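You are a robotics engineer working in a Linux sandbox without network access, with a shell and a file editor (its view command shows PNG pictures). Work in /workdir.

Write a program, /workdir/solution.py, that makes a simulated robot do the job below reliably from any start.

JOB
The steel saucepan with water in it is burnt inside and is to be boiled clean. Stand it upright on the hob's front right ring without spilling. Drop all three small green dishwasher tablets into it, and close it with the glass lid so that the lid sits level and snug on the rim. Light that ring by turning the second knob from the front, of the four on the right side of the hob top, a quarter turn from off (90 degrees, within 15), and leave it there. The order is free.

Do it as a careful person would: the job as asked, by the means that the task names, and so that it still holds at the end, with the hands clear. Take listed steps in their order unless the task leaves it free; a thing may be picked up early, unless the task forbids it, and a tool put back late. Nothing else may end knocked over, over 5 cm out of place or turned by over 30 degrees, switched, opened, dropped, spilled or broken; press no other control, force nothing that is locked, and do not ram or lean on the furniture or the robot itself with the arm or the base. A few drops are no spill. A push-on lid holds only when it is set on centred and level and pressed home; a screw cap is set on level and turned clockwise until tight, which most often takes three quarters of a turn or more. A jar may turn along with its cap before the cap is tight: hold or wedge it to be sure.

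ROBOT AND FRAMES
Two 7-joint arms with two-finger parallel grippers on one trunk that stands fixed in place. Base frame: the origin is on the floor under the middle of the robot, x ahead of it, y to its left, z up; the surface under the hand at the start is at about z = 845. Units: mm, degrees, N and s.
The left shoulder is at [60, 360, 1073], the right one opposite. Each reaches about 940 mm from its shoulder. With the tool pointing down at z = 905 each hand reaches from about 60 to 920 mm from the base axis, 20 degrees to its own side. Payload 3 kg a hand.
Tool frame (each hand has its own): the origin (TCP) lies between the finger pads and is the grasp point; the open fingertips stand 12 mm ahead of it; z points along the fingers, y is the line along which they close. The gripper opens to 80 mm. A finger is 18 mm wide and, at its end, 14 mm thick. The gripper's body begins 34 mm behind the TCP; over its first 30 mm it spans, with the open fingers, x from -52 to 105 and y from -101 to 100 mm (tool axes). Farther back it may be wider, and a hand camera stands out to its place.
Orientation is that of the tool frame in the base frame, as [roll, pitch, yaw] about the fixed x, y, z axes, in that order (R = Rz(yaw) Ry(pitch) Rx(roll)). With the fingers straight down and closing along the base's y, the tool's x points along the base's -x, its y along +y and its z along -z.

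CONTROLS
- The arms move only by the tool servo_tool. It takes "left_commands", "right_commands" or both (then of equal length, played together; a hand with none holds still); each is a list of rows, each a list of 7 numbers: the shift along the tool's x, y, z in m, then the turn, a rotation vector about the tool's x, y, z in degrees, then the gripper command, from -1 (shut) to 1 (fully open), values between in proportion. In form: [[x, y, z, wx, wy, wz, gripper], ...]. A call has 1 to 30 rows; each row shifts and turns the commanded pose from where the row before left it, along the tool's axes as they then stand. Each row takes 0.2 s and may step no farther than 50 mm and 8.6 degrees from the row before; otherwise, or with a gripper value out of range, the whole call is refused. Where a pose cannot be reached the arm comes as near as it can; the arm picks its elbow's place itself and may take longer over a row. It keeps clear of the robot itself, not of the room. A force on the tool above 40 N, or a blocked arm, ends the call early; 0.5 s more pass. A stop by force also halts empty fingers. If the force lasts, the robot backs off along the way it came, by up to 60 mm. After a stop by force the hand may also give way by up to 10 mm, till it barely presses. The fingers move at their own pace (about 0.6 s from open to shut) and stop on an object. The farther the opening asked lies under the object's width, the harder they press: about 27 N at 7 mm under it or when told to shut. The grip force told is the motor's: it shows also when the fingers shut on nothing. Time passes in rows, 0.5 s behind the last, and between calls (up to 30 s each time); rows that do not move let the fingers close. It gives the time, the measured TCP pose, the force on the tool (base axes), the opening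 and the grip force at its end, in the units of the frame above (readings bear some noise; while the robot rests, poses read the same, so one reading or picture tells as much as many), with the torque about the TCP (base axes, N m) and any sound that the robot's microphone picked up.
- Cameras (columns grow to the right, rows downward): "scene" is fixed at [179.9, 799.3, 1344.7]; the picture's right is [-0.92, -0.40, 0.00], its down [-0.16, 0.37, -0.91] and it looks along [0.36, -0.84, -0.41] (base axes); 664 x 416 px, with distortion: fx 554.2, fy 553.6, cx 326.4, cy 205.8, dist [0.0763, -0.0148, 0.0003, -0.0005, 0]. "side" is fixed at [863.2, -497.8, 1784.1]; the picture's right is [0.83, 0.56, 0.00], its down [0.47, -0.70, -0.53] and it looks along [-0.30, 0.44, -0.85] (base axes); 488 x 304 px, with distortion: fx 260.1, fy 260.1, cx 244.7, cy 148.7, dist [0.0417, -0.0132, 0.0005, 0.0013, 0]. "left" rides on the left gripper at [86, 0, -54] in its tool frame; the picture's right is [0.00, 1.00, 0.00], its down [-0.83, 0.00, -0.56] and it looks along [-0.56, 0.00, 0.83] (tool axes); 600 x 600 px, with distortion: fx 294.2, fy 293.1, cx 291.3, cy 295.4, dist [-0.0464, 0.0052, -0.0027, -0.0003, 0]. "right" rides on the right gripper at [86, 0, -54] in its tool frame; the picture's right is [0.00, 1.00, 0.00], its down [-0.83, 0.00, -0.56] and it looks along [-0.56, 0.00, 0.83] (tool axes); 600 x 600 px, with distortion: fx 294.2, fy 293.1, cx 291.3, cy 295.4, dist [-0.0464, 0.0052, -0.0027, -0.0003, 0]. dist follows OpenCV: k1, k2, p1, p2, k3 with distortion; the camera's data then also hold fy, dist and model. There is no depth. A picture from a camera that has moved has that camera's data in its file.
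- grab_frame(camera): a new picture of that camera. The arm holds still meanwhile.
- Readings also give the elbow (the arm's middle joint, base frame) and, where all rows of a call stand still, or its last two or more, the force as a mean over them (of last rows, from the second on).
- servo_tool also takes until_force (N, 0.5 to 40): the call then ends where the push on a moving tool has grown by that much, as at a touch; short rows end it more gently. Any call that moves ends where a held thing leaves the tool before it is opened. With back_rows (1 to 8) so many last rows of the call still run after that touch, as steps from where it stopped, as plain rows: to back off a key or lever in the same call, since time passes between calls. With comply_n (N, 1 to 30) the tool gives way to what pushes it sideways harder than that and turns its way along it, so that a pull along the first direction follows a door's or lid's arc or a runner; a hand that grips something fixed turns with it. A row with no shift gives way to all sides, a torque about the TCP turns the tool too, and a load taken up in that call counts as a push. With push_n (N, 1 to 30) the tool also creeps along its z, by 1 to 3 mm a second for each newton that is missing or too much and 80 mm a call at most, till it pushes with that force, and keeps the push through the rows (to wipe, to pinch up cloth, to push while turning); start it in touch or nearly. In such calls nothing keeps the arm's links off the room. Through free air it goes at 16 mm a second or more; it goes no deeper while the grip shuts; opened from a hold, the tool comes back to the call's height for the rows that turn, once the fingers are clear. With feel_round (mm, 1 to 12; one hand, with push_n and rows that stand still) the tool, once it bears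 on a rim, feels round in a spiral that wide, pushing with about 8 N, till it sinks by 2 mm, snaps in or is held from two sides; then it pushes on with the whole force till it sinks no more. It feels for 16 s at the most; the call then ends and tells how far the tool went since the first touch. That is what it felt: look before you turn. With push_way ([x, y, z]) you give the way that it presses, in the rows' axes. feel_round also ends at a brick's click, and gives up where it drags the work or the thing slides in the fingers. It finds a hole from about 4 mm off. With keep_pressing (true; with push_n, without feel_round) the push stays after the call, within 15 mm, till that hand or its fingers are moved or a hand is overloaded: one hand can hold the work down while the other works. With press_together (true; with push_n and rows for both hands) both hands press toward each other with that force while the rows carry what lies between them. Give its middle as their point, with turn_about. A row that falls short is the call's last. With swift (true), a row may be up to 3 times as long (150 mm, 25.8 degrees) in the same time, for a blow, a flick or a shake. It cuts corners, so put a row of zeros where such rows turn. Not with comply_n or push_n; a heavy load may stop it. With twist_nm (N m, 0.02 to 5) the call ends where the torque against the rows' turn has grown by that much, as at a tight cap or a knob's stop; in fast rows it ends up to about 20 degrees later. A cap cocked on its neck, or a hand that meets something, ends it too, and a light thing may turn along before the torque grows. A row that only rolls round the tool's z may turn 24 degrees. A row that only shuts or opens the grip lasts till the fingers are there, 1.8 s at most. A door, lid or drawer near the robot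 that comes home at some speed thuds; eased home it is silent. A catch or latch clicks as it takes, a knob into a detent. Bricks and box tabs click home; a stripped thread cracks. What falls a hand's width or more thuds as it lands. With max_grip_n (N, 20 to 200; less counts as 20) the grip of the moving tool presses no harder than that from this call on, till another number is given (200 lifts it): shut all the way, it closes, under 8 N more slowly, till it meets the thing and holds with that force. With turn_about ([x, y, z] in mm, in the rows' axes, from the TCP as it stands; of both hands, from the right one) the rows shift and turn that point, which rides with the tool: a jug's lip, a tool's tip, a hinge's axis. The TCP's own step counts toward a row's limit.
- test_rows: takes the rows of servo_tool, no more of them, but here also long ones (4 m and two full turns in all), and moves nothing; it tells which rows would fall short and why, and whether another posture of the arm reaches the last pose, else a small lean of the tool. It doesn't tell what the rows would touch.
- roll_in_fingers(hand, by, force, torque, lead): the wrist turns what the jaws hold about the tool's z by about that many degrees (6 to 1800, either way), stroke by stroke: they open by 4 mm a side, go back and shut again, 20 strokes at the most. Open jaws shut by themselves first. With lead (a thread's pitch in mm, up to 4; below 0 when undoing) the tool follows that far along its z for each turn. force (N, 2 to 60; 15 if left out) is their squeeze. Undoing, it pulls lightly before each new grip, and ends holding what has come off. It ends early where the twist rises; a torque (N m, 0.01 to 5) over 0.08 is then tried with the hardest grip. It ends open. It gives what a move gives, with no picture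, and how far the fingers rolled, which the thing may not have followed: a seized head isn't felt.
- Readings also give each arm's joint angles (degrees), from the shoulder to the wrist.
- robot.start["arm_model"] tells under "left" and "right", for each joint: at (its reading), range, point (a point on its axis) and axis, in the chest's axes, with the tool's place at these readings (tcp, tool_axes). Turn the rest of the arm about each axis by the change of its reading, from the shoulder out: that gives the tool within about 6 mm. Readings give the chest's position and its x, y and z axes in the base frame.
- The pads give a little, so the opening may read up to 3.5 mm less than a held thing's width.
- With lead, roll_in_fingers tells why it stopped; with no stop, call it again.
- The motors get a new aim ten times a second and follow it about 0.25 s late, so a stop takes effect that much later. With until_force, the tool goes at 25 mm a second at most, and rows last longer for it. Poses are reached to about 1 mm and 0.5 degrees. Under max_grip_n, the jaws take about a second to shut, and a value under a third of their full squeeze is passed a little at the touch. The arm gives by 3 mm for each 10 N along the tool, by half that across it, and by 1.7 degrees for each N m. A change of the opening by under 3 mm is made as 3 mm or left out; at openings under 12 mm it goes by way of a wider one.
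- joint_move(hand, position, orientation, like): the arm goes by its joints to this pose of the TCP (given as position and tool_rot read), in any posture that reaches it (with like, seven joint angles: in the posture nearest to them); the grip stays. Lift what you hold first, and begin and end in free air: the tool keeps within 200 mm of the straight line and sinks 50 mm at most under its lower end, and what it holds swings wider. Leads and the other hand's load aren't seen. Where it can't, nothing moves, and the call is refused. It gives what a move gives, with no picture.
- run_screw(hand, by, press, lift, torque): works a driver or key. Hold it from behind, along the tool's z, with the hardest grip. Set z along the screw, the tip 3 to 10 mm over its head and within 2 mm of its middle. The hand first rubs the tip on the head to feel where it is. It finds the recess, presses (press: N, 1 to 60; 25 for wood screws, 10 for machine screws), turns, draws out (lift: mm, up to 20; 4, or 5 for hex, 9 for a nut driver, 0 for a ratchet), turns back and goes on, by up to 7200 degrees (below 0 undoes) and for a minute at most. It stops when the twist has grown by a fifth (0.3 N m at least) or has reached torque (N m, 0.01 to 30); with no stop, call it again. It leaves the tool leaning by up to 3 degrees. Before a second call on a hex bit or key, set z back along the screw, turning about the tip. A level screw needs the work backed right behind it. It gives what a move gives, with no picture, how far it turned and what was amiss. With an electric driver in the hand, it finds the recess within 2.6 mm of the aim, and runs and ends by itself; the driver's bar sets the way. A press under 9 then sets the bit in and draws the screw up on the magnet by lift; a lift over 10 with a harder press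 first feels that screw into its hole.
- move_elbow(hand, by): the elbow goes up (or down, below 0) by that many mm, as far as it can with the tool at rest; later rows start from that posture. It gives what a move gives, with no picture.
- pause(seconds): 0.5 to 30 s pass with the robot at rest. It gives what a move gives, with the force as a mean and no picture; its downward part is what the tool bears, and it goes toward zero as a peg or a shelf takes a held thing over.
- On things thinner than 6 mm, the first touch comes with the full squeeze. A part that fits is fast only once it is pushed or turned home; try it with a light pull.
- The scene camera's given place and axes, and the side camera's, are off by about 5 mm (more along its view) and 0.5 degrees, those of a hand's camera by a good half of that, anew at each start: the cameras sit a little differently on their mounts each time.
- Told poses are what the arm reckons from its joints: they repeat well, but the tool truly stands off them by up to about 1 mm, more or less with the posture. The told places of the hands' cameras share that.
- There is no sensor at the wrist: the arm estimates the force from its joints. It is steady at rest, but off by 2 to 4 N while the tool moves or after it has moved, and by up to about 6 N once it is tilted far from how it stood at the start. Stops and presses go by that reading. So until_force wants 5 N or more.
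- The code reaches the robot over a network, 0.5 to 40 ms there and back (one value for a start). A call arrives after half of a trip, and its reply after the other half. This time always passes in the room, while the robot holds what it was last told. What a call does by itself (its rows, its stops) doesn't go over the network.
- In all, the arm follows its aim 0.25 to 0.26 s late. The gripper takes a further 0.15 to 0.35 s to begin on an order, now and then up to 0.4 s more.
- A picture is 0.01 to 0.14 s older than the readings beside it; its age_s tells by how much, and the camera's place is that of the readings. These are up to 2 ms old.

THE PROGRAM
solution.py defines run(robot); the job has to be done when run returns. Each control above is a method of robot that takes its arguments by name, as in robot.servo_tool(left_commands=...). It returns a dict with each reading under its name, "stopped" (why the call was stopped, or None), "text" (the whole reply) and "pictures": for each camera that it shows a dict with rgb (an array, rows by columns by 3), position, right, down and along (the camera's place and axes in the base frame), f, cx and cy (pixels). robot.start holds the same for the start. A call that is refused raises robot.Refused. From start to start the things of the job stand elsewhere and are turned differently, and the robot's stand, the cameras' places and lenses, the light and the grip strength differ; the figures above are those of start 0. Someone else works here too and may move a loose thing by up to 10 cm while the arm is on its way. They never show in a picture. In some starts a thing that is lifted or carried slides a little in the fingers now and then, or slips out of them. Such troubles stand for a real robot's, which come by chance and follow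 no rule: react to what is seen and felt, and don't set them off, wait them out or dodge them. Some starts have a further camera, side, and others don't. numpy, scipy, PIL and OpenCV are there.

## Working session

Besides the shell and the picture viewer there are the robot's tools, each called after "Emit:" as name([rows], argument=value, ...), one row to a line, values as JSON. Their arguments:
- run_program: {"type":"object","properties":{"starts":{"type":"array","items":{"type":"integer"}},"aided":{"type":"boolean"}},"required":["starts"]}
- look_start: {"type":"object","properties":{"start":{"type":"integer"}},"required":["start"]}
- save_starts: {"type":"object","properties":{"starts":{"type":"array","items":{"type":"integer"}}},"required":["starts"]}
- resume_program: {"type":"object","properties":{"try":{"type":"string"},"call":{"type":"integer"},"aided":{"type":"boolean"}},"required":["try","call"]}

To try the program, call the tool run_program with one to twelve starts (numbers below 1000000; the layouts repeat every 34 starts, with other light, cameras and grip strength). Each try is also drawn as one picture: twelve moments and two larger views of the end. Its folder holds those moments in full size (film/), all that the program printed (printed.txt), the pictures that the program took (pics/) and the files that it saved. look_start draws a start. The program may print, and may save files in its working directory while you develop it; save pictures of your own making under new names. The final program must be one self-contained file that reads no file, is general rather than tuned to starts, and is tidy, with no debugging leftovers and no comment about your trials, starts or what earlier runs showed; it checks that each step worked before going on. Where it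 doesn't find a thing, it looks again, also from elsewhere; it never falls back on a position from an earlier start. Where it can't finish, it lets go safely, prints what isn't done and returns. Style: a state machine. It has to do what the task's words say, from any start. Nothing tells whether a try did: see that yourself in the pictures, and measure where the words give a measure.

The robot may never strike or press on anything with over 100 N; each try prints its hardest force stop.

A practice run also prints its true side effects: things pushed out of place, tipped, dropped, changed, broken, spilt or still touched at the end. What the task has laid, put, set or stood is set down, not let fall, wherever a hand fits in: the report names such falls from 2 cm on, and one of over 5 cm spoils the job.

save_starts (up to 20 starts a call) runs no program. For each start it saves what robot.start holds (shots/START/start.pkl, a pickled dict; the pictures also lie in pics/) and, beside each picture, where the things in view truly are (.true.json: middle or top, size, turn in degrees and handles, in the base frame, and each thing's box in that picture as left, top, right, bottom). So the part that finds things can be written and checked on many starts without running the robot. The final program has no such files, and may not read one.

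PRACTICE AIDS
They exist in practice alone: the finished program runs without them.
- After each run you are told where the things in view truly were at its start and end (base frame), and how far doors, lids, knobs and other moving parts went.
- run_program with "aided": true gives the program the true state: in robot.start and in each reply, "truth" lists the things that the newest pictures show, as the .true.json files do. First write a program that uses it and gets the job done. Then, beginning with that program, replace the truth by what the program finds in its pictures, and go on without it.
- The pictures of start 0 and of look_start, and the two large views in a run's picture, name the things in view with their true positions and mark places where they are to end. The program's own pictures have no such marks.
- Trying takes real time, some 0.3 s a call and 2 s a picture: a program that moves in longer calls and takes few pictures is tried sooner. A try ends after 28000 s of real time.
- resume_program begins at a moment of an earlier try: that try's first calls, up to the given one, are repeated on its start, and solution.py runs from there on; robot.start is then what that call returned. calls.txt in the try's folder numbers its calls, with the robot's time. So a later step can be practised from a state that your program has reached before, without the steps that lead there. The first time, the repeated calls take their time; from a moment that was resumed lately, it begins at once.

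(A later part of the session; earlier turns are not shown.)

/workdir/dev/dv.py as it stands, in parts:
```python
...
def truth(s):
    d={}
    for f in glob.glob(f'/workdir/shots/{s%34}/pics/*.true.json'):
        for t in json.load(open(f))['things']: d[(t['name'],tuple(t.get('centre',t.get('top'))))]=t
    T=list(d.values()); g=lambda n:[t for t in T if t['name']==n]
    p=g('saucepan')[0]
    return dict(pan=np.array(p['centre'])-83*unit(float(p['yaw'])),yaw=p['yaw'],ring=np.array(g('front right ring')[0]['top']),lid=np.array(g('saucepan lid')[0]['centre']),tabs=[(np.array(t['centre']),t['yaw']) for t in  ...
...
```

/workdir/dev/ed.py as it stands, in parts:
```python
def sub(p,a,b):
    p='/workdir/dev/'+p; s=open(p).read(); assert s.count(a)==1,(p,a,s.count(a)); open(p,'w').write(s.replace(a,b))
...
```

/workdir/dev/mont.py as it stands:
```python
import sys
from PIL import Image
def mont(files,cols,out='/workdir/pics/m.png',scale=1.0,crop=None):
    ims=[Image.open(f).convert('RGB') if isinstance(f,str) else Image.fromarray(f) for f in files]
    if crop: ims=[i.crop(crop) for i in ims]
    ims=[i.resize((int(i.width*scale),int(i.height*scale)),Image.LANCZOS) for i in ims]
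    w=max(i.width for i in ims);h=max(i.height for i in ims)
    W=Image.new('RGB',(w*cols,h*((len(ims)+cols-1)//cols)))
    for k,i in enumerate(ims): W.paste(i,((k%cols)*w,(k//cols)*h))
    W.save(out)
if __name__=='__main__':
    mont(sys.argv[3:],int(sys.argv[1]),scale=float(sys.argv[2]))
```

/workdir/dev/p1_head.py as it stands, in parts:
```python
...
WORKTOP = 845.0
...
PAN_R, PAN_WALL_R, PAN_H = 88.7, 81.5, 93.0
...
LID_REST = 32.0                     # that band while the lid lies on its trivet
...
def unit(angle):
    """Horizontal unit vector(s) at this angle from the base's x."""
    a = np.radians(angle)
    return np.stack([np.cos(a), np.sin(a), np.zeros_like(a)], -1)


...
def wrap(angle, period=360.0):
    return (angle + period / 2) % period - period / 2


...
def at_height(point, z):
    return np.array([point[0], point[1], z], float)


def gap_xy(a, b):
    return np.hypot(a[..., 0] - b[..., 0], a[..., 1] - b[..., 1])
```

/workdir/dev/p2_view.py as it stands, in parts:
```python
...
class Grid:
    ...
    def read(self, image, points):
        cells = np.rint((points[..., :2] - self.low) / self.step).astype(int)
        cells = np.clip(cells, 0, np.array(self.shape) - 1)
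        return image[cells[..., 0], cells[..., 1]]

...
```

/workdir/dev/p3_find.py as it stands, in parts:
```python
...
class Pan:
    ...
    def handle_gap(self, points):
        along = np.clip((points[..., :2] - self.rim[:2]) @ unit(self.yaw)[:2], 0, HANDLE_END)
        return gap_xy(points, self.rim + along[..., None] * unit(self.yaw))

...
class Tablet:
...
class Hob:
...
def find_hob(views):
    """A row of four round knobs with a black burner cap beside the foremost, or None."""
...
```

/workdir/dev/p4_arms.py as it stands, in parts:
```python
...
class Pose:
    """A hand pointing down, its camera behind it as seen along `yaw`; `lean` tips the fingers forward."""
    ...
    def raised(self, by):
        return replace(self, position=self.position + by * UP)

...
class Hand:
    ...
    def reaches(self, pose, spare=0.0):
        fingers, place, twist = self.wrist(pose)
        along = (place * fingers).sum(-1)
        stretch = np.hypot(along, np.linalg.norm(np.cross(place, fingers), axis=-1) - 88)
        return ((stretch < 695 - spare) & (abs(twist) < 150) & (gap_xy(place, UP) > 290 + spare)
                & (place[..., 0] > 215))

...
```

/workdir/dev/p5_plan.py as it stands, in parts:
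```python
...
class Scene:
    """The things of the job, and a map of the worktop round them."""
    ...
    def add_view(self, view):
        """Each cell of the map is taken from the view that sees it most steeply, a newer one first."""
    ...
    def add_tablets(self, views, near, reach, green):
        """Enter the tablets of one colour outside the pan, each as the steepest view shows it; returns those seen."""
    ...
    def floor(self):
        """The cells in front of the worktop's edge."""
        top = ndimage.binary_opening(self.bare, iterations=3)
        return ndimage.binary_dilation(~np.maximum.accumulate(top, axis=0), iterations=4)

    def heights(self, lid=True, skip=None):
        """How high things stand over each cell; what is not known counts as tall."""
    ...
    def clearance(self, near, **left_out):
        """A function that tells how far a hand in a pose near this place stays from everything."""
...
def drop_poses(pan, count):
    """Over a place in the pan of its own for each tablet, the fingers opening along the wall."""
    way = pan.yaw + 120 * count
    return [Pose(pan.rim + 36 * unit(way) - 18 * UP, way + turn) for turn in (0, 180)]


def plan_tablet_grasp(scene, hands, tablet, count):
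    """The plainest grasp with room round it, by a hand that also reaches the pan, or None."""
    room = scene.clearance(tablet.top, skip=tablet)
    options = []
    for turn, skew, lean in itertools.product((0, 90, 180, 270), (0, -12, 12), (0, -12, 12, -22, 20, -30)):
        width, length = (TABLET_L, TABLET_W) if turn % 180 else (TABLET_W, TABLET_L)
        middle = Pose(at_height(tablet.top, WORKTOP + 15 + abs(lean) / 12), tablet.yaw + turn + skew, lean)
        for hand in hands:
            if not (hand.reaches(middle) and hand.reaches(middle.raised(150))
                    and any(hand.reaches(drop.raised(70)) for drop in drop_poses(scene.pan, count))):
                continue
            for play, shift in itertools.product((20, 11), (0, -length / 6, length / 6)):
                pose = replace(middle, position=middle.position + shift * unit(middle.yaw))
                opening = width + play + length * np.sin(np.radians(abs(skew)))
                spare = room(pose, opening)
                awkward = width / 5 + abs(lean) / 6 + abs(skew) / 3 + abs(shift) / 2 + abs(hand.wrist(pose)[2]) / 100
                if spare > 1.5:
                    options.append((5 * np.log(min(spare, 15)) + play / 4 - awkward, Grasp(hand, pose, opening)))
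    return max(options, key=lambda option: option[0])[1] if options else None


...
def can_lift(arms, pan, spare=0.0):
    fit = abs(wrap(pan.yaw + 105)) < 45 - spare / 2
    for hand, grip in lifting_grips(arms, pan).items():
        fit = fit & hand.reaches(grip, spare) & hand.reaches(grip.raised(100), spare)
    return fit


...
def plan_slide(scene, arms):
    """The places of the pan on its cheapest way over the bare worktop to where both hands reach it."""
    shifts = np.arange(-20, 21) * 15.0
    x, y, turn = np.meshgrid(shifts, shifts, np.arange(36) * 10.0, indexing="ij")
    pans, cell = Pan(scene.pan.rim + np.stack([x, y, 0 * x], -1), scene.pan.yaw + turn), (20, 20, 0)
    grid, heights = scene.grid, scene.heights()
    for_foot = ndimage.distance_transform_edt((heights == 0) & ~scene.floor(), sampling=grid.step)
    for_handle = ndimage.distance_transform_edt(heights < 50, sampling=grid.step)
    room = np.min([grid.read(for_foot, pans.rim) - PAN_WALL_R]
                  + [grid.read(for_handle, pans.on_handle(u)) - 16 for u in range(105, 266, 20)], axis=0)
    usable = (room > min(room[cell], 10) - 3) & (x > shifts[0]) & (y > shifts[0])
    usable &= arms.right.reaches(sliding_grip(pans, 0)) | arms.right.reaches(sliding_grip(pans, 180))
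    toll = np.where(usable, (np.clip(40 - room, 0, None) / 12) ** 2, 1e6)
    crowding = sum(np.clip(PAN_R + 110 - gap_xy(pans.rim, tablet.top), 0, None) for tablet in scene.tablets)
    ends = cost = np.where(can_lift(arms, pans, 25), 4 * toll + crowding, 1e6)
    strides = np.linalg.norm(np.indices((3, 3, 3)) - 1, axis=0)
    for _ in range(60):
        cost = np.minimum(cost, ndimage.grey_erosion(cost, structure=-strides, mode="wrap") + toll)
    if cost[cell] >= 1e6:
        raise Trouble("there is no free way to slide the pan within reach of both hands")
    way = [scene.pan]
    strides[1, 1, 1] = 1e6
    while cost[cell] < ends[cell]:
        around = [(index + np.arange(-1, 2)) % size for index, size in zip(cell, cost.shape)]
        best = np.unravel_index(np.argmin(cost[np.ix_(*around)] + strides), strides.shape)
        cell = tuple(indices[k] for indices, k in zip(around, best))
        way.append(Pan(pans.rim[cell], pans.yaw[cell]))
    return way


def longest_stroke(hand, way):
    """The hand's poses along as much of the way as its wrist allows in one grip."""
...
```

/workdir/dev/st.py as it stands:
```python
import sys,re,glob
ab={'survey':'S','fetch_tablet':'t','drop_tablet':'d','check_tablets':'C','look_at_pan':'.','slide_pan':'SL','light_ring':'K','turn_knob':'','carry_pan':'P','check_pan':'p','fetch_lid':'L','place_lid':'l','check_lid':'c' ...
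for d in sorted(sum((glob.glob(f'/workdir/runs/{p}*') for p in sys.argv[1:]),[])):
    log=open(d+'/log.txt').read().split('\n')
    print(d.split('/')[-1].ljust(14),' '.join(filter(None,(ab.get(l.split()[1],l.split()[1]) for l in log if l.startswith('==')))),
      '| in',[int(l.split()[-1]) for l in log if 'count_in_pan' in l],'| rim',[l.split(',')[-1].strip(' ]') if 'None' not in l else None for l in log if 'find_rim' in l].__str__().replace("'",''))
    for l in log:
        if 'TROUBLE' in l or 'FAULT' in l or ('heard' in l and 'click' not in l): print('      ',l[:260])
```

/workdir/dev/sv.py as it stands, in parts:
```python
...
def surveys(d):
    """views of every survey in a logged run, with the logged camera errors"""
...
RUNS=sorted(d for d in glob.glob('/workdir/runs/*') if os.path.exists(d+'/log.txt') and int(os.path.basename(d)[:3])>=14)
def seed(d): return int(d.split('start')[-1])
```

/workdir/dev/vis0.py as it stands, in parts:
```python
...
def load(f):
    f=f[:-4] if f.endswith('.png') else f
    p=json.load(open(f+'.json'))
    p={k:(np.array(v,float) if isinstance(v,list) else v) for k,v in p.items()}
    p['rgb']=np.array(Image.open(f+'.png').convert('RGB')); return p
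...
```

```bash
cd /workdir; python3 dev/st.py 023; grep -c "green=False" runs/023*/log.txt; grep -n -B14 -A6 "does not hold the lid" runs/023_start11/log.txt | cut -c1-230
```

```text
023_start11    S t t t d . t d t d C . SL . . K P . p L L !R S p L l c L l c F | in [0, 3, 3] | rim [None, 0.83, 0.75, 0.57, 0.44, 0.77, 0.76, 0.75, 0.73, 0.87, 0.79, 0.78, 0.68]
       FAULT now [('saucepan', [582.0, -465.0, 894.0], 0), ('dishwasher tablet', [427.0, -228.0, 852.0], 0), ('dishwasher tablet', [447.0, -284.0, 852.0], 0), ('dishwasher tablet', [384.0, -353.0, 852.0], 0), ('saucepan lid', [651.0, -168.0, 892.0], 14)]
          TROUBLE the left hand does not hold the lid's knob: its fingers are 0 mm apart
023_start14    S t t t !R S t t SL . . t SL . !R S t t SL . . t SL . !R S t t d t t d . !R S t t SL . !R S t t SL . . t SL . !R S t F | in [0, 0, 0, 0, 1, 1, 1] | rim [0.73, 0.88, 0.89, 0.83, 0.76, 0.83, 0.57, 0.34, 0.82, 0.84, 0.7, 0.73]
         24 r n1 t62.2 [719.3, -188.2, 1059.8] [-179.8, 48.1, -81.7] F [0.7, -0.1, -0.9] gap 65.1 q [-15, 28, 23, 90, 40, 71, -109]  heard: thud
         33 r n1 t79.0 [535.9, -129.3, 1034.6] [179.9, -39.9, -100.2] F [1.6, 0.2, -2.9] gap 65.1 q [19, 17, 19, 103, -30, 94, -34]  heard: thud
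         42 r n1 t94.3 [571.6, -244.2, 1014.9] [-179.9, 55.1, -114.5] F [-0.1, -1.1, 0.2] gap 65.4 q [8, -4, -6, 140, 80, 48, -124]  heard: thud
       FAULT now [('dishwasher tablet', [775.0, -295.0, 852.0], 180), ('dishwasher tablet', [571.0, -164.0, 858.0], 90), ('dishwasher tablet', [724.0, -90.0, 870.0], 59)]
          TROUBLE sliding the pan does not help
          TROUBLE sliding the pan does not help
          TROUBLE the left hand cannot look at [ 463. -359.  930.]
          TROUBLE the left hand cannot look at [ 463. -359.  930.]
          TROUBLE sliding the pan does not help
          TROUBLE sliding the pan does not help
023_start16    S t t t !R S t t d t SL . . t SL . . t SL . . t SL . !R S t t SL . !R S t t SL . !R S t t SL . !R S t t SL . F | in [0, 0, 1, 1, 1, 1] | rim [0.52, 0.84, 0.72, 0.77, 0.76, 0.76, 0.77, 0.81, 0.75, 0.77, 0.78, 0.72]
         24 r n1 t62.7 [509.4, -22.0, 1060.4] [-179.9, 48.0, -26.4] F [-0.4, 0.0, 0.3] gap 55.1 q [4, 22, 24, 96, 29, 94, -131]  heard: thud
         33 r n1 t77.5 [449.4, -213.6, 1035.1] [180.0, -39.9, -29.2] F [1.6, -0.1, -2.2] gap 55.1 q [-10, -36, 40, 162, -25, 26, -102]  heard: thud
         42 r n1 t97.8 [581.0, -141.3, 1015.5] [179.9, 55.1, -79.7] F [1.1, -0.7, 0.1] gap 55.4 q [-18, 12, 28, 121, 57, 65, -124]  heard: thud
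       FAULT now [('dishwasher tablet', [560.0, -95.0, 852.0], 0), ('dishwasher tablet', [571.0, -282.0, 852.0], 0), ('dishwasher tablet', [583.0, -2.0, 858.0], 90)]
          TROUBLE sliding the pan does not help
          TROUBLE sliding the pan does not help
          TROUBLE sliding the pan does not help
          TROUBLE sliding the pan does not help
          TROUBLE sliding the pan does not help
023_start22    S t t t d . t d t SL . . t SL . . t SL . . t SL . !R S t SL . !R S t SL . !R S t SL . !R S t SL . F | in [0, 2, 2, 2, 3] | rim [None, 0.86, 0.98, 0.52, 0.75, 0.74, 0.78, 0.73, 0.78, 0.71, 0.73, 0.73, 0.78, 0.72, 0.78]
       FAULT now [('saucepan', [669.0, -382.0, 894.0], 0), ('dishwasher tablet', [513.0, -126.0, 852.0], 0), ('dishwasher tablet', [415.0, -284.0, 852.0], 0), ('dishwasher tablet', [439.0, -241.0, 852.0], 0), ('saucepan lid', [593.0, -71.0, 894.0], 0)]
          TROUBLE sliding the pan does not help
          TROUBLE sliding the pan does not help
          TROUBLE sliding the pan does not help
          TROUBLE sliding the pan does not help
          TROUBLE sliding the pan does not help
023_start9     S t t t !R S t d t S t d S S SL . . K P . p L l c F | in [0, 0, 0, 1, 2] | rim [0.49, 0.48, 0.7, 0.91, 0.7, 0.82, 0.67]
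         24 r n1 t68.1 [498.3, 47.6, 1059.7] [179.9, 48.1, -67.6] F [-1.8, -0.6, -0.2] gap 55.4 q [5, 8, 28, 118, 53, 59, -111]  heard: thud
         25 r n7 t70.2 [473.3, 46.9, 1090.4] [179.9, -0.2, -67.4] F [-0.8, -0.6, -1.9] gap 55.4 q [17, 6, 29, 110, -3, 66, -66]  heard: thud, thud, thud
         33 r n1 t82.9 [461.8, -86.4, 1035.3] [-179.5, -40.2, -74.9] F [0.9, 0.2, -0.7] gap 55.2 q [16, 4, 32, 121, -36, 82, -44]  heard: thud
         42 r n1 t98.0 [360.9, -170.1, 1014.3] [-179.9, 54.8, -95.8] F [-1.8, -1.3, 0.4] gap 55.2 q [40, -39, -24, 170, 63, 39, -116]  heard: thud
       FAULT now [('dishwasher tablet', [-659.0, 656.0, 7.0], 180), ('dishwasher tablet', [493.0, -95.0, 852.0], 180), ('dishwasher tablet', [366.0, -166.0, 852.0], 0)]
runs/023_start11/log.txt:0
runs/023_start14/log.txt:1
runs/023_start16/log.txt:0
runs/023_start22/log.txt:0
runs/023_start9/log.txt:1
195-  130 l n9 t262.9 [631.7, -113.6, 1031.6] [179.9, -15.1, 60.8] F [-1.8, -1.3, 2.7] gap 80.0 q [23, 47, 36, 60, -40, 86, -63] 
196-  131 pic left
197-     find_lid [ 653.6 -171.1  877. ]
198-== fetch_lid 262.9
199-  132 l n10 t265.7 [607.3, -184.0, 1031.7] [-179.8, -15.1, 16.0] F [-0.4, -1.9, 0.9] gap 80.0 q [24, 48, 40, 64, -44, 75, -100] 
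200-  133 pic left
201-     find_lid [ 652.1 -168.6  877. ]
202-  134 l n18 t268.3 [619.5, -177.3, 1079.4] [179.9, -5.7, 44.2] F [0.9, -0.9, 2.2] gap 80.0 q [37, 60, 30, 28, -32, 96, -86] 
203-  135 l n9 t270.7 [651.6, -168.1, 975.5] [179.8, 15.0, 104.9] F [0.5, -0.4, 2.8] gap 80.0 q [25, 46, 23, 70, -10, 53, -31] 
204-  136 pic left
205-     find_band [ 652.9 -174.8  893.7] rel [  0.8  -6.2 -26.3] [-6.2  7.4] 0.56
206-  137 l n1 t289.0 [648.7, -169.4, 979.9] [-180.0, 15.0, 105.0] F [0.9, -2.4, 3.4] gap 70.1 q [25, 46, 23, 71, -10, 54, -30] 
207-  138 l n5 t291.2 [648.4, -169.2, 936.8] [-180.0, 15.0, 105.0] F [1.3, -0.3, 2.8] gap 70.1 q [25, 48, 23, 73, -10, 49, -31] 
208-  139 l n1 t292.8 [648.4, -169.2, 937.1] [-180.0, 15.0, 104.9] F [2.4, -0.7, 1.1] gap 0.0 q [25, 48, 23, 73, -10, 49, -31] 
209:   TROUBLE the left hand does not hold the lid's knob: its fingers are 0 mm apart
210-== recover 292.8
211-== free_hands 292.8
212-  140 l n1 t293.9 [648.4, -169.2, 937.0] [-180.0, 15.0, 104.9] F [2.8, -0.9, 1.3] gap 30.1 q [25, 48, 23, 73, -10, 49, -31] 
213-  141 l n4 t295.2 [648.0, -170.2, 1080.4] [-180.0, 15.0, 104.9] F [-0.6, -1.0, 0.7] gap 30.1 q [26, 43, 24, 61, -9, 66, -30] 
214-  142 l n17 t299.9 [440.8, 549.9, 1172.5] [179.8, 0.2, 179.7] F [-0.9, -2.5, 2.0] gap 30.1 q [-16, -25, -8, 129, -4, 76, -24] 
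215-== survey 299.9
```

```bash
cd /workdir; grep -n -E "^==|plan_tablet|find_rim|TROUBLE|Tablet|Pan\(" runs/023_start14/log.txt | sed -n 1,120p | cut -c1-260
```

```text
1:== survey 0.0
2:== look_round 0.0
25:     find_pan Pan(rim=array([ 425., -380.,  938.]), yaw=np.float64(-2.5))
27:     [Tablet(top=array([ 695.5, -189. ,  859. ]), yaw=8.130102157592773, green=True), Tablet(top=array([ 510.5, -129.9,  859. ]), yaw=168.69007110595703, green=True), Tablet(top=array([ 548.9, -244.4,  859. ]), yaw=155.224853515625, green=True)] [array([ 2.
28:== fetch_tablet 25.1
29:     plan_tablet_grasp right Pose(position=array([ 695.5, -189. ,  860. ]), yaw=98.13010215759277, lean=0, roll=0.0) 56.0
32:     plan_tablet_grasp right Pose(position=array([ 694.5, -188.5,  860. ]), yaw=98.13010311126709, lean=0, roll=0.0) 56.0
40:== fetch_tablet 64.1
41:     plan_tablet_grasp right Pose(position=array([ 510.5, -129.9,  860. ]), yaw=438.69007110595703, lean=0, roll=0.0) 56.0
44:     plan_tablet_grasp right Pose(position=array([ 510.8, -130.1,  860. ]), yaw=439.69515228271484, lean=0, roll=0.0) 56.0
52:== fetch_tablet 80.7
53:     plan_tablet_grasp right Pose(position=array([ 545.8, -242.3,  862.5]), yaw=425.224853515625, lean=-30, roll=0.0) 56.0
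56:     plan_tablet_grasp right Pose(position=array([ 546.7, -244.1,  862.5]), yaw=425.224853515625, lean=-30, roll=0.0) 56.0
65:== recover 97.4
66:== free_hands 97.4
68:== survey 100.0
69:== look_round 100.0
87:     find_pan Pan(rim=array([ 425. , -382.5,  938. ]), yaw=np.float64(-1.5))
89:     [Tablet(top=array([727.6, -86.8, 859. ]), yaw=16.389541625976562, green=True), Tablet(top=array([ 573.5, -159.6,  859. ]), yaw=157.61986541748047, green=True), Tablet(top=array([ 741.7, -111.1,  859. ]), yaw=55.7131233215332, green=True)] [array([ 2.2,
90:== fetch_tablet 124.4
91:     plan_tablet_grasp None
94:     plan_tablet_grasp None
95:== fetch_tablet 138.3
96:     plan_tablet_grasp right Pose(position=array([ 573.5, -159.6,  860. ]), yaw=427.61986541748047, lean=0, roll=0.0) 56.0
99:== slide_pan 144.3
100:== look_at_pan 144.3
103:     find_rim [ 422.8 -383.5  938. ] [88.48, 0.73]
104:     Pan(rim=array([ 422.8, -383.5,  938. ]), yaw=np.float64(-1.5))
105:     plan_slide 9 Pan(rim=array([ 437.8, -308.5,  938. ]), yaw=np.float64(278.5))
114:== look_at_pan 171.3
117:     find_rim [ 437.9 -306.7  938. ] [88.57, 0.88]
118:     Pan(rim=array([ 437.9, -306.7,  938. ]), yaw=np.float64(-81.5))
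119:== fetch_tablet 173.0
120:     plan_tablet_grasp None
123:     plan_tablet_grasp None
124:== slide_pan 178.1
125:== look_at_pan 178.1
128:     find_rim [ 438.1 -306.5  938. ] [88.52, 0.89]
129:     Pan(rim=array([ 438.1, -306.5,  938. ]), yaw=np.float64(-81.5))
130:     plan_slide 1 Pan(rim=array([ 438.1, -306.5,  938. ]), yaw=np.float64(-81.5))
131:   TROUBLE sliding the pan does not help
132:== recover 183.9
133:== free_hands 183.9
135:== survey 188.4
136:== look_round 188.4
154:     find_pan Pan(rim=array([ 437.5, -307.5,  938. ]), yaw=np.float64(-81.0))
156:     [Tablet(top=array([ 573.7, -159.6,  859. ]), yaw=157.61986541748047, green=True), Tablet(top=array([726.4, -84.2, 859. ]), yaw=90.0, green=True), Tablet(top=array([ 739.5, -106.1,  859. ]), yaw=51.95296096801758, green=True)] [array([ 2.2,  1. ,  0.4,
157:== fetch_tablet 214.0
158:     plan_tablet_grasp None
161:     plan_tablet_grasp None
162:== fetch_tablet 228.7
163:     plan_tablet_grasp right Pose(position=array([ 573.7, -159.6,  861. ]), yaw=427.61986541748047, lean=-12, roll=0.0) 56.0
166:== slide_pan 233.4
167:== look_at_pan 233.4
170:     find_rim [ 437.4 -306.9  938. ] [88.43, 0.83]
171:     Pan(rim=array([ 437.4, -306.9,  938. ]), yaw=np.float64(-81.5))
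172:     plan_slide 2 Pan(rim=array([ 452.4, -291.9,  938. ]), yaw=np.float64(-81.5))
179:== look_at_pan 245.6
182:     find_rim [ 451.1 -290.6  938. ] [88.56, 0.76]
183:     Pan(rim=array([ 451.1, -290.6,  938. ]), yaw=np.float64(-81.0))
184:== fetch_tablet 247.3
185:     plan_tablet_grasp None
188:     plan_tablet_grasp None
189:== slide_pan 252.8
190:== look_at_pan 252.8
193:     find_rim [ 451.1 -290.6  938. ] [88.62, 0.83]
194:     Pan(rim=array([ 451.1, -290.6,  938. ]), yaw=np.float64(-81.0))
195:     plan_slide 1 Pan(rim=array([ 451.1, -290.6,  938. ]), yaw=np.float64(-81.0))
196:   TROUBLE sliding the pan does not help
197:== recover 257.8
198:== free_hands 257.8
200:== survey 262.1
201:== look_round 262.1
219:     find_pan Pan(rim=array([ 452.5, -290. ,  938. ]), yaw=np.float64(-81.5))
221:     [Tablet(top=array([395.9, -87.2, 859. ]), yaw=90.0, green=False), Tablet(top=array([ 773.4, -293. ,  859. ]), yaw=160.90650939941406, green=False), Tablet(top=array([ 571.6, -162.6,  859. ]), yaw=158.19859313964844, green=False), Tablet(top=array([726
222:== fetch_tablet 286.9
223:     plan_tablet_grasp None
226:     plan_tablet_grasp None
227:== fetch_tablet 313.7
228:     plan_tablet_grasp right Pose(position=array([ 773.4, -293. ,  861. ]), yaw=430.90650939941406, lean=12, roll=0.0) 56.0
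231:     plan_tablet_grasp right Pose(position=array([ 773.8, -292.8,  861. ]), yaw=353.56504821777344, lean=12, roll=0.0) 53.48482086943934
236:== drop_tablet 327.9
239:     find_rim [ 451.8 -291.9  938. ] [88.76, 0.57]
244:== fetch_tablet 336.1
245:     plan_tablet_grasp left Pose(position=array([395.9, -87.2, 860. ]), yaw=270.0, lean=0, roll=0.0) 46.0
250:== fetch_tablet 345.1
251:     plan_tablet_grasp left Pose(position=array([ 571.6, -162.6,  860. ]), yaw=248.19859313964844, lean=0, roll=0.0) 56.0
254:     plan_tablet_grasp left Pose(position=array([ 571.8, -162.8,  860. ]), yaw=248.19859313964844, lean=0, roll=0.0) 56.0
259:== drop_tablet 355.4
262:     find_rim [ 451.5 -261.2  938. ] [90.58, 0.34]
263:== look_at_pan 357.4
264:   TROUBLE the left hand cannot look at [ 463. -359.  930.]
265:   TROUBLE the left hand cannot look at [ 463. -359.  930.]
266:== recover 357.4
267:== free_hands 357.4
274:== survey 372.1
275:== look_round 372.1
293:     find_pan Pan(rim=array([ 452.5, -290. ,  938. ]), yaw=np.float64(-81.5))
295:     [Tablet(top=array([ 574.9, -159.8,  859. ]), yaw=157.7509765625, green=True), Tablet(top=array([728.4, -84.7, 859. ]), yaw=90.0, green=True), Tablet(top=array([ 742.3, -108.6,  859. ]), yaw=53.530765533447266, green=True)] [array([ 2.2,  1. ,  0.4, -0
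296:== fetch_tablet 398.1
297:     plan_tablet_grasp None
300:     plan_tablet_grasp None
301:== fetch_tablet 414.6
302:     plan_tablet_grasp right Pose(position=array([ 576.5, -155.7,  861.8]), yaw=427.7509765625, lean=-22, roll=0.0) 56.0
305:== slide_pan 419.8
306:== look_at_pan 419.8
309:     find_rim [ 451.6 -291.   938. ] [88.54, 0.82]
310:     Pan(rim=array([ 451.6, -291. ,  938. ]), yaw=np.float64(-81.0))
311:     plan_slide 1 Pan(rim=array([ 451.6, -291. ,  938. ]), yaw=np.float64(-81.0))
312:   TROUBLE sliding the pan does not help
313:== recover 422.9
314:== free_hands 422.9
316:== survey 426.9
317:== look_round 426.9
335:     find_pan Pan(rim=array([ 452.5, -290. ,  938. ]), yaw=np.float64(-81.0))
337:     [Tablet(top=array([ 574.6, -159.4,  859. ]), yaw=156.80140686035156, green=True), Tablet(top=array([724.9, -84.7, 859. ]), yaw=90.0, green=True), Tablet(top=array([ 736.7, -107.9,  859. ]), yaw=45.0, green=True)] [array([ 2.2,  1. ,  0.4, -0.2, -0.2, 
338:== fetch_tablet 452.1
339:     plan_tablet_grasp None
342:     plan_tablet_grasp None
343:== fetch_tablet 467.0
```

View /workdir/start0/pics/000_left.png

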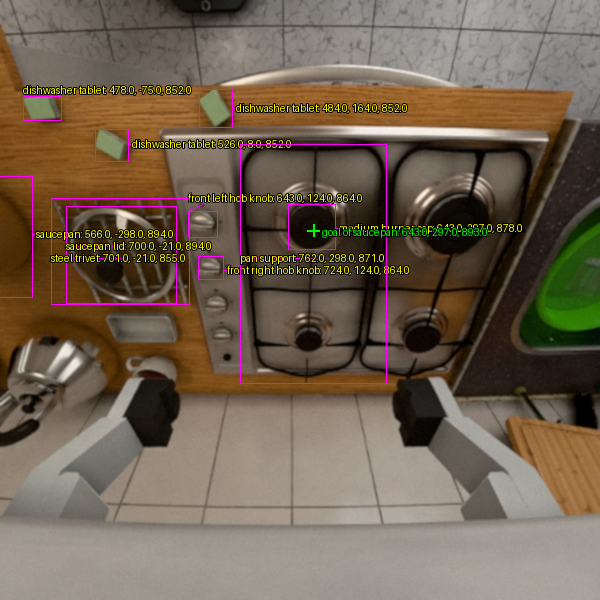

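View /workdir/start0/pics/000_scene.png

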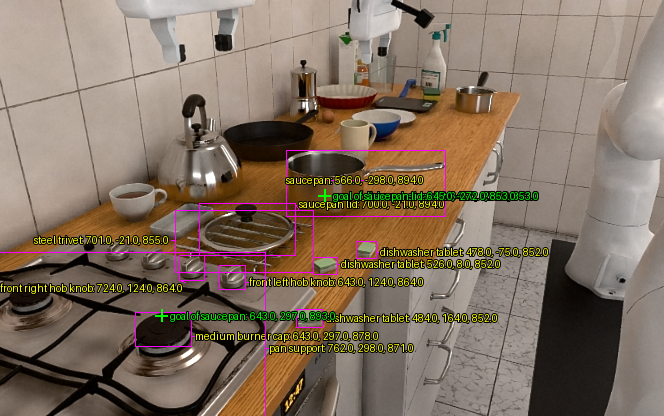

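```bash
cd /workdir; cat dev/sv.py dev/dv.py dev/ed.py; grep -l "plan_tablet_grasp None" runs/01[4-9]*/log.txt runs/02[0-2]*/log.txt; nproc
```

```text
from dv import *
import re,pickle
def surveys(d):
    """views of every survey in a logged run, with the logged camera errors"""
    log=open(d+'/log.txt').read().split('\n'); _,cams=views(d,0)
    pics=sorted(f for f in glob.glob(d+'/pics/*.png') if '/000_' not in f and not f.endswith('scene.png'))
    for l in log:
        m=re.search(r'\[array\((\[[^\]]*\])\), array\((\[[^\]]*\])\)\]$',l)
        if m: cams['left'].error,cams['right'].error=(np.array(eval(g)) for g in m.groups()); break
    k=0; out=[]; cur=None
    for l in log:
        if l.startswith('=='): cur=[] if l.startswith(('== survey','== look_round')) else None; out+= [cur] if cur is not None else []
        if ' pic ' in l:
            if cur is not None: cur.append(View(load(pics[k]),cams[l.split()[-1]],80))
            k+=1
    return [o for o in out if len(o)>=6]
RUNS=sorted(d for d in glob.glob('/workdir/runs/*') if os.path.exists(d+'/log.txt') and int(os.path.basename(d)[:3])>=14)
def seed(d): return int(d.split('start')[-1])
import json,glob,os,time
from PIL import Image
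exec(compile(''.join(open(f).read() for f in sorted(glob.glob('/workdir/dev/p[1-9]_*.py'))),'sol','exec'))
from mont import mont
from vis0 import load
np.set_printoptions(precision=1,suppress=True,linewidth=200)
def truth(s):
    d={}
    for f in glob.glob(f'/workdir/shots/{s%34}/pics/*.true.json'):
        for t in json.load(open(f))['things']: d[(t['name'],tuple(t.get('centre',t.get('top'))))]=t
    T=list(d.values()); g=lambda n:[t for t in T if t['name']==n]
    p=g('saucepan')[0]
    return dict(pan=np.array(p['centre'])-83*unit(float(p['yaw'])),yaw=p['yaw'],ring=np.array(g('front right ring')[0]['top']),lid=np.array(g('saucepan lid')[0]['centre']),tabs=[(np.array(t['centre']),t['yaw']) for t in g('dishwasher tablet')],knob=np.array(g('front right hob knob')[0]['centre']))
def white(v):
    px=np.r_[v.raw[460:475,75:95].reshape(-1,3),v.raw[460:475,490:510].reshape(-1,3)]
    w=np.median(px,0); return (w/w.mean()).astype('f4')
def views(d,n=99):
    cams={'left':Camera(),'right':Camera()}; V=[]
    for h in cams: cams[h].white=white(View(load(f'{d}/pics/000_{h}'),cams[h],80))
    for f in sorted(glob.glob(d+'/pics/*.png')):
        h=f[:-4].split('_')[-1]
        if h in cams and '/000_' not in f and len(V)<n: V.append(View(load(f),cams[h],80)); V[-1].name=os.path.basename(f)[:-4]
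    return V,cams
def u8(x): return np.clip(x,0,255).astype('u1')
def sub(p,a,b):
    p='/workdir/dev/'+p; s=open(p).read(); assert s.count(a)==1,(p,a,s.count(a)); open(p,'w').write(s.replace(a,b))
def cut(p,a,b,new):
    p='/workdir/dev/'+p; s=open(p).read(); i=s.index(a); j=s.index(b,i); open(p,'w').write(s[:i]+new+s[j:])
runs/015_start8/log.txt
runs/020_start1/log.txt
2
```

```bash
cd /workdir/dev; cat > mc.py <<'EOF'
from sv import *
class FH(Hand):
    def __init__(s,side): s.side=side; s.sign=1 if side=='left' else -1; s.shoulder=np.array([60,360*s.sign,1073.])
hands=[FH('left'),FH('right')]
rng=np.random.default_rng(0); res=Counter(); done=set()
for d in RUNS:
    if seed(d)%34 in done or not d.split('/')[-1].startswith(('019','015','014')): continue
    done.add(seed(d)%34)
    V=surveys(d)[0]; T=truth(seed(d))
    hob=find_hob(V); lid=at_height(T['lid'],WORKTOP+LID_REST); pan=Pan(at_height(T['pan'],938),T['yaw'])
    sc=Scene(hob,pan,lid,lid)
    for v in V: sc.add_view(v)
    sc.add_tablets(V,hob.ring+450*unit(hob.yaw-95),480,True)
    print(d[-12:],'lid gaps',[round(gap_xy(t.top,lid)) for t in sc.tablets],end=' ')
    orig=list(sc.tablets); out=[]
    for k in range(10):
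        t=orig[k%len(orig)]
        free=ndimage.distance_transform_edt((sc.heights(skip=t)==0)&~sc.floor(),sampling=2.5)
        for _ in range(100):
            p=t.top+rng.uniform(50,100)*unit(rng.uniform(0,360))
            if sc.grid.read(free,p)>24 and gap_xy(p,pan.rim)>PAN_R+24: break
        n=Tablet(p,rng.uniform(0,180),True); sc.tablets=[o for o in orig if o is not t]+[n]
        g=plan_tablet_grasp(sc,hands,n,0)
        why='ok' if g else 'pan' if (gap_xy(p,pan.rim)<200 or pan.handle_gap(p)<100) else 'lid' if gap_xy(p,lid)<140 else 'other'
        res[why]+=1
        if not g: out.append((why,p[:2].round().tolist(),round(gap_xy(p,lid)),round(gap_xy(p,pan.rim))))
        sc.tablets=orig
    print(out,flush=True)
print(res)
EOF
timeout 560 python3 mc.py
```

```text
s/014_start1 lid gaps [203, 216, 152] [('pan', [524.0, -149.0], 148, 172), ('pan', [475.0, -231.0], 237, 140), ('pan', [518.0, -180.0], 171, 148)]
/014_start21 lid gaps [291, 240, 361] [('pan', [524.0, -258.0], 295, 127)]
s/014_start5 lid gaps [280, 182, 348] [('pan', [490.0, -279.0], 347, 132), ('pan', [453.0, -100.0], 236, 141), ('pan', [486.0, -83.0], 198, 126), ('pan', [530.0, -8.0], 126, 173)]
s/014_start9 lid gaps [222, 346, 192] [('pan', [368.0, -263.0], 371, 134), ('pan', [374.0, -246.0], 356, 144)]
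/015_start10 lid gaps [150, 292, 311] [('other', [549.0, 232.0], 253, 493), ('other', [521.0, 176.0], 232, 436), ('other', [549.0, 253.0], 270, 514)]
/015_start11 lid gaps [231, 387, 294] [('pan', [482.0, -329.0], 308, 121)]
/015_start13 lid gaps [242, 305, 183] [('pan', [665.0, -249.0], 182, 155)]
/015_start15 lid gaps [186, 349, 386] []
s/015_start4 lid gaps [251, 140, 323] [('pan', [545.0, -350.0], 319, 116)]
s/015_start6 lid gaps [186, 235, 162] [('pan', [548.0, -207.0], 204, 133), ('pan', [588.0, -208.0], 177, 157), ('pan', [447.0, -215.0], 291, 114), ('pan', [525.0, -213.0], 226, 118)]
s/015_start7 lid gaps [293, 178, 299] []
s/015_start8 lid gaps [212, 236, 168] [('pan', [445.0, -170.0], 295, 249), ('pan', [452.0, -167.0], 288, 245), ('pan', [493.0, -177.0], 259, 203), ('pan', [562.0, -173.0], 206, 149)]
/019_start36 lid gaps [145, 318, 162] [('pan', [356.0, -149.0], 344, 123), ('other', [767.0, -110.0], 182, 343)]
/019_start37 lid gaps [260, 326, 386] [('pan', [438.0, -189.0], 234, 128)]
/019_start46 lid gaps [212, 365, 292] [('pan', [460.0, -338.0], 328, 126), ('pan', [483.0, -225.0], 227, 225), ('pan', [469.0, -262.0], 263, 192)]
/019_start48 lid gaps [176, 178, 247] [('pan', [558.0, -342.0], 334, 140)]
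/019_start50 lid gaps [222, 311, 163] []
/019_start51 lid gaps [256, 214, 204] [('pan', [504.0, -181.0], 288, 168)]
/019_start52 lid gaps [170, 214, 312] []
/019_start54 lid gaps [307, 338, 278] [('pan', [479.0, -229.0], 269, 123), ('other', [454.0, 224.0], 314, 496)]
/019_start56 lid gaps [172, 323, 308] [('pan', [572.0, -130.0], 134, 123)]
/019_start57 lid gaps [264, 233, 184] [('pan', [487.0, -180.0], 298, 205), ('pan', [604.0, -148.0], 201, 125), ('pan', [445.0, -210.0], 349, 240)]
Counter({'ok': 182, 'pan': 33, 'other': 5})
```

```bash
cd /workdir/dev; cat > mkscenes.py <<'EOF'
from sv import *
out={}
for d in RUNS:
    if seed(d)%34 in out or not d.split('/')[-1].startswith(('019','015','014','020')): continue
    V=surveys(d)[0]; T=truth(seed(d))
    hob=find_hob(V); lid=at_height(T['lid'],WORKTOP+LID_REST); pan=Pan(at_height(T['pan'],938),T['yaw'])
    sc=Scene(hob,pan,lid,lid)
    for v in V: sc.add_view(v)
    sc.add_tablets(V,hob.ring+450*unit(hob.yaw-95),480,True)
    out[seed(d)%34]=dict(hob=vars(hob),pan=vars(pan),lid=lid,bare=sc.bare,steep=sc.steepness,tabs=[vars(t) for t in sc.tablets])
pickle.dump(out,open('scenes.pkl','wb')); print(sorted(out))
EOF
cat > mc.py <<'EOF'
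from sv import *
import sys
class FH(Hand):
    def __init__(s,side): s.side=side; s.sign=1 if side=='left' else -1; s.shoulder=np.array([60,360*s.sign,1073.])
class A: pass
arms=A(); arms.left,arms.right=arms.hands=hands=[FH('left'),FH('right')]
def scene(D):
    sc=Scene(Hob(**D['hob']),Pan(**D['pan']),D['lid'],D['lid']); sc.bare=D['bare'].copy(); sc.steepness=D['steep']; sc.tablets=[Tablet(**t) for t in D['tabs']]; return sc
rng=np.random.default_rng(0); res=Counter()
for s,D in pickle.load(open('scenes.pkl','rb')).items():
    out=[]
    for k in range(10):
        sc=scene(D); orig=list(sc.tablets); pan=sc.pan
        t=orig[k%len(orig)]
        free=ndimage.distance_transform_edt((sc.heights(skip=t)==0)&~sc.floor(),sampling=2.5)
        for _ in range(100):
            p=t.top+rng.uniform(50,100)*unit(rng.uniform(0,360))
            if sc.grid.read(free,p)>24 and gap_xy(p,pan.rim)>PAN_R+24: break
        n=Tablet(p,rng.uniform(0,180),True); sc.tablets=[n]
        why='ok'
        for slide in range(4):
            if plan_tablet_grasp(sc,hands,n,2): break
            try: way=plan_slide(sc,arms)
            except Trouble: why='noway'; break
            st=longest_stroke(arms.right,way)
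            if len(st)<2: why='nohelp'; break
            sc.bare|=(gap_xy(sc.grid.xy,sc.pan.rim)<PAN_R+30)|(sc.pan.handle_gap(sc.grid.xy)<30)&~sc.floor()
            sc.pan=way[len(st)-1]; why=f'slide{slide+1}'
        res[why]+=1
        if why!='ok': out.append((why,p[:2].round().tolist(),round(gap_xy(p,sc.pan.rim)),round(sc.pan.handle_gap(p)),sc.pan.rim[:2].round().tolist(),round(wrap(sc.pan.yaw))) if why[0]=='n' else why)
    print(s,out,flush=True)
print(res)
EOF
timeout 280 python3 mkscenes.py; timeout 290 python3 mc.py
```

```text
[0, 1, 2, 3, 4, 5, 6, 7, 8, 9, 10, 11, 12, 13, 14, 15, 16, 17, 18, 20, 21, 22, 23]
1 ['slide1', 'slide1', 'slide1']
21 ['slide1']
5 ['slide1', 'slide1', 'slide1', 'slide1']
9 ['slide1', 'slide1']
10 [('nohelp', [549.0, 232.0], 493, 493, [512.0, -260.0], -98), ('nohelp', [521.0, 176.0], 436, 436, [512.0, -260.0], -98), ('nohelp', [549.0, 253.0], 514, 514, [512.0, -260.0], -98)]
11 ['slide1']
13 ['slide1']
15 []
4 [('nohelp', [545.0, -350.0], 130, 90, [635.0, -255.0], -90)]
6 ['slide1', 'slide1', 'slide1', 'slide1']
7 []
8 ['slide1', 'slide1', 'slide1', 'slide1']
2 ['slide1', ('nohelp', [767.0, -110.0], 329, 329, [462.0, -231.0], -85)]
3 []
12 ['slide1', 'slide1', 'slide1']
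14 ['slide1']
16 []
17 ['slide1']
18 []
20 ['slide1', ('nohelp', [454.0, 224.0], 496, 496, [600.0, -250.0], -90)]
22 ['slide1']
23 ['slide1', 'slide1', 'slide1']
0 [('nohelp', [494.0, 243.0], 497, 497, [600.0, -242.0], -132)]
Counter({'ok': 192, 'slide1': 31, 'nohelp': 7})
```

```bash
cd /workdir/dev; python3 - <<'EOF'
from ed import *
sub('p5_plan.py','(0, -12, 12), (0, -12, 12, -22, 20, -30)):','(0, -12, 12, -24, 24), (0, -12, 12, -22, 20, -30)):')
sub('p5_plan.py','''    ends = cost = np.where(can_lift(arms, pans, 25), 4 * toll + crowding, 1e6)
''','''    ends = cost = 4 * toll + crowding + np.where(can_lift(arms, pans, 25), 0, 40 if scene.tablets else 1e6)
''')
EOF
time timeout 560 python3 mc.py
```

```text
1 ['slide1']
21 ['slide1']
5 ['slide1', 'slide1', 'slide1']
9 []
10 [('nohelp', [549.0, 232.0], 493, 493, [512.0, -260.0], -98), ('nohelp', [521.0, 176.0], 436, 436, [512.0, -260.0], -98), ('nohelp', [549.0, 253.0], 514, 514, [512.0, -260.0], -98)]
11 ['slide1']
13 []
15 []
4 ['slide1']
6 ['slide1', 'slide1', 'slide1', 'slide1']
7 []
8 ['slide1', 'slide1', 'slide1', 'slide1']
2 ['slide1', ('nohelp', [767.0, -110.0], 329, 329, [462.0, -231.0], -85)]
3 []
12 ['slide1', 'slide1', ('nohelp', [469.0, -262.0], 206, 56, [525.0, -461.0], 90)]
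14 ['slide1']
16 []
17 ['slide1']
18 []
20 ['slide1', ('nohelp', [454.0, 224.0], 496, 496, [600.0, -250.0], -90)]
22 ['slide1']
23 ['slide1', 'slide1', 'slide1']
0 []
Counter({'ok': 199, 'slide1': 25, 'nohelp': 6})
real	2m24.575s
user	2m19.331s
sys	0m5.387s
```

```bash
cd /workdir/dev; cat > t.py <<'EOF'
exec(open('mc.py').read().split('rng=')[0])
S=pickle.load(open('scenes.pkl','rb')); ims=[]
for s,ps in ((10,[(549,232),(521,176),(549,253)]),(20,[(454,224)]),(2,[(767,-110)])):
    sc=scene(S[s]); print(s,sc.hob.ring)
    h=sc.heights(); im=cv2.applyColorMap(u8(np.sqrt(h)*16),cv2.COLORMAP_JET)[...,::-1].copy(); im[sc.floor()]=128
    for p in ps:
        c=((np.array(p)-sc.grid.low)/2.5).astype(int); cv2.circle(im,(int(c[1]),int(c[0])),7,(255,255,255),1)
        t=Tablet(np.array([*p,859.]),0,True); room=sc.clearance(t.top,skip=t)
        print(p,[(y,l,round(room(Pose(at_height(t.top,860+abs(l)/12),y,l),46),1),bool(hands[0].reaches(Pose(at_height(t.top,860),y,l)))) for y in (0,45,90,180) for l in (0,20,-22)], [bool(hands[0].reaches(d.raised(70))) for c in range(3) for d in drop_poses(sc.pan,c)])
    ims.append(im[::-1,::-1])
Image.fromarray(np.vstack(ims)).save('/tmp/m.png')
EOF
python3 t.py
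```

```text
10 [638.8 343.8 893. ]
(549, 232) [(0, 0, np.float64(-2.0), True), (0, 20, np.float64(-2.0), True), (0, -22, np.float64(-2.0), True), (45, 0, np.float64(-2.0), True), (45, 20, np.float64(-2.0), True), (45, -22, np.float64(-2.0), True), (90, 0, np.float64(-2.0), True), (90, 20, np.float64(-2.0), False), (90, -22, np.float64(-2.0), True), (180, 0, np.float64(-2.0), True), (180, 20, np.float64(-2.0), True), (180, -22, np.float64(-2.0), True)] [False, False, False, False, True, True]
(521, 176) [(0, 0, np.float64(-2.0), True), (0, 20, np.float64(-2.0), True), (0, -22, np.float64(-2.0), True), (45, 0, np.float64(-2.0), True), (45, 20, np.float64(-2.0), True), (45, -22, np.float64(-2.0), True), (90, 0, np.float64(-2.0), False), (90, 20, np.float64(-2.0), False), (90, -22, np.float64(-2.0), True), (180, 0, np.float64(-2.0), True), (180, 20, np.float64(-2.0), True), (180, -22, np.float64(-2.0), True)] [False, False, False, False, True, True]
(549, 253) [(0, 0, np.float64(-2.0), True), (0, 20, np.float64(-2.0), True), (0, -22, np.float64(-2.0), True), (45, 0, np.float64(-2.0), True), (45, 20, np.float64(-2.0), True), (45, -22, np.float64(-2.0), True), (90, 0, np.float64(-2.0), True), (90, 20, np.float64(-2.0), False), (90, -22, np.float64(-2.0), True), (180, 0, np.float64(-2.0), True), (180, 20, np.float64(-2.0), True), (180, -22, np.float64(-2.0), True)] [False, False, False, False, True, True]
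20 [591.5 296.5 893. ]
(454, 224) [(0, 0, np.float64(1.0), True), (0, 20, np.float64(-2.0), True), (0, -22, np.float64(-2.0), True), (45, 0, np.float64(-2.0), True), (45, 20, np.float64(-2.0), True), (45, -22, np.float64(-2.0), True), (90, 0, np.float64(-2.0), False), (90, 20, np.float64(-2.0), False), (90, -22, np.float64(-2.0), True), (180, 0, np.float64(1.0), True), (180, 20, np.float64(-2.0), True), (180, -22, np.float64(-2.0), True)] [False, False, False, False, False, False]
2 [592.2 343.8 893. ]
(767, -110) [(0, 0, np.float64(-2.0), False), (0, 20, np.float64(-2.0), False), (0, -22, np.float64(-2.0), False), (45, 0, np.float64(-2.0), False), (45, 20, np.float64(-2.0), False), (45, -22, np.float64(-2.0), False), (90, 0, np.float64(-2.0), False), (90, 20, np.float64(-2.0), False), (90, -22, np.float64(-2.0), False), (180, 0, np.float64(-2.0), False), (180, 20, np.float64(-2.0), False), (180, -22, np.float64(-2.0), False)] [True, False, True, True, True, True]
```

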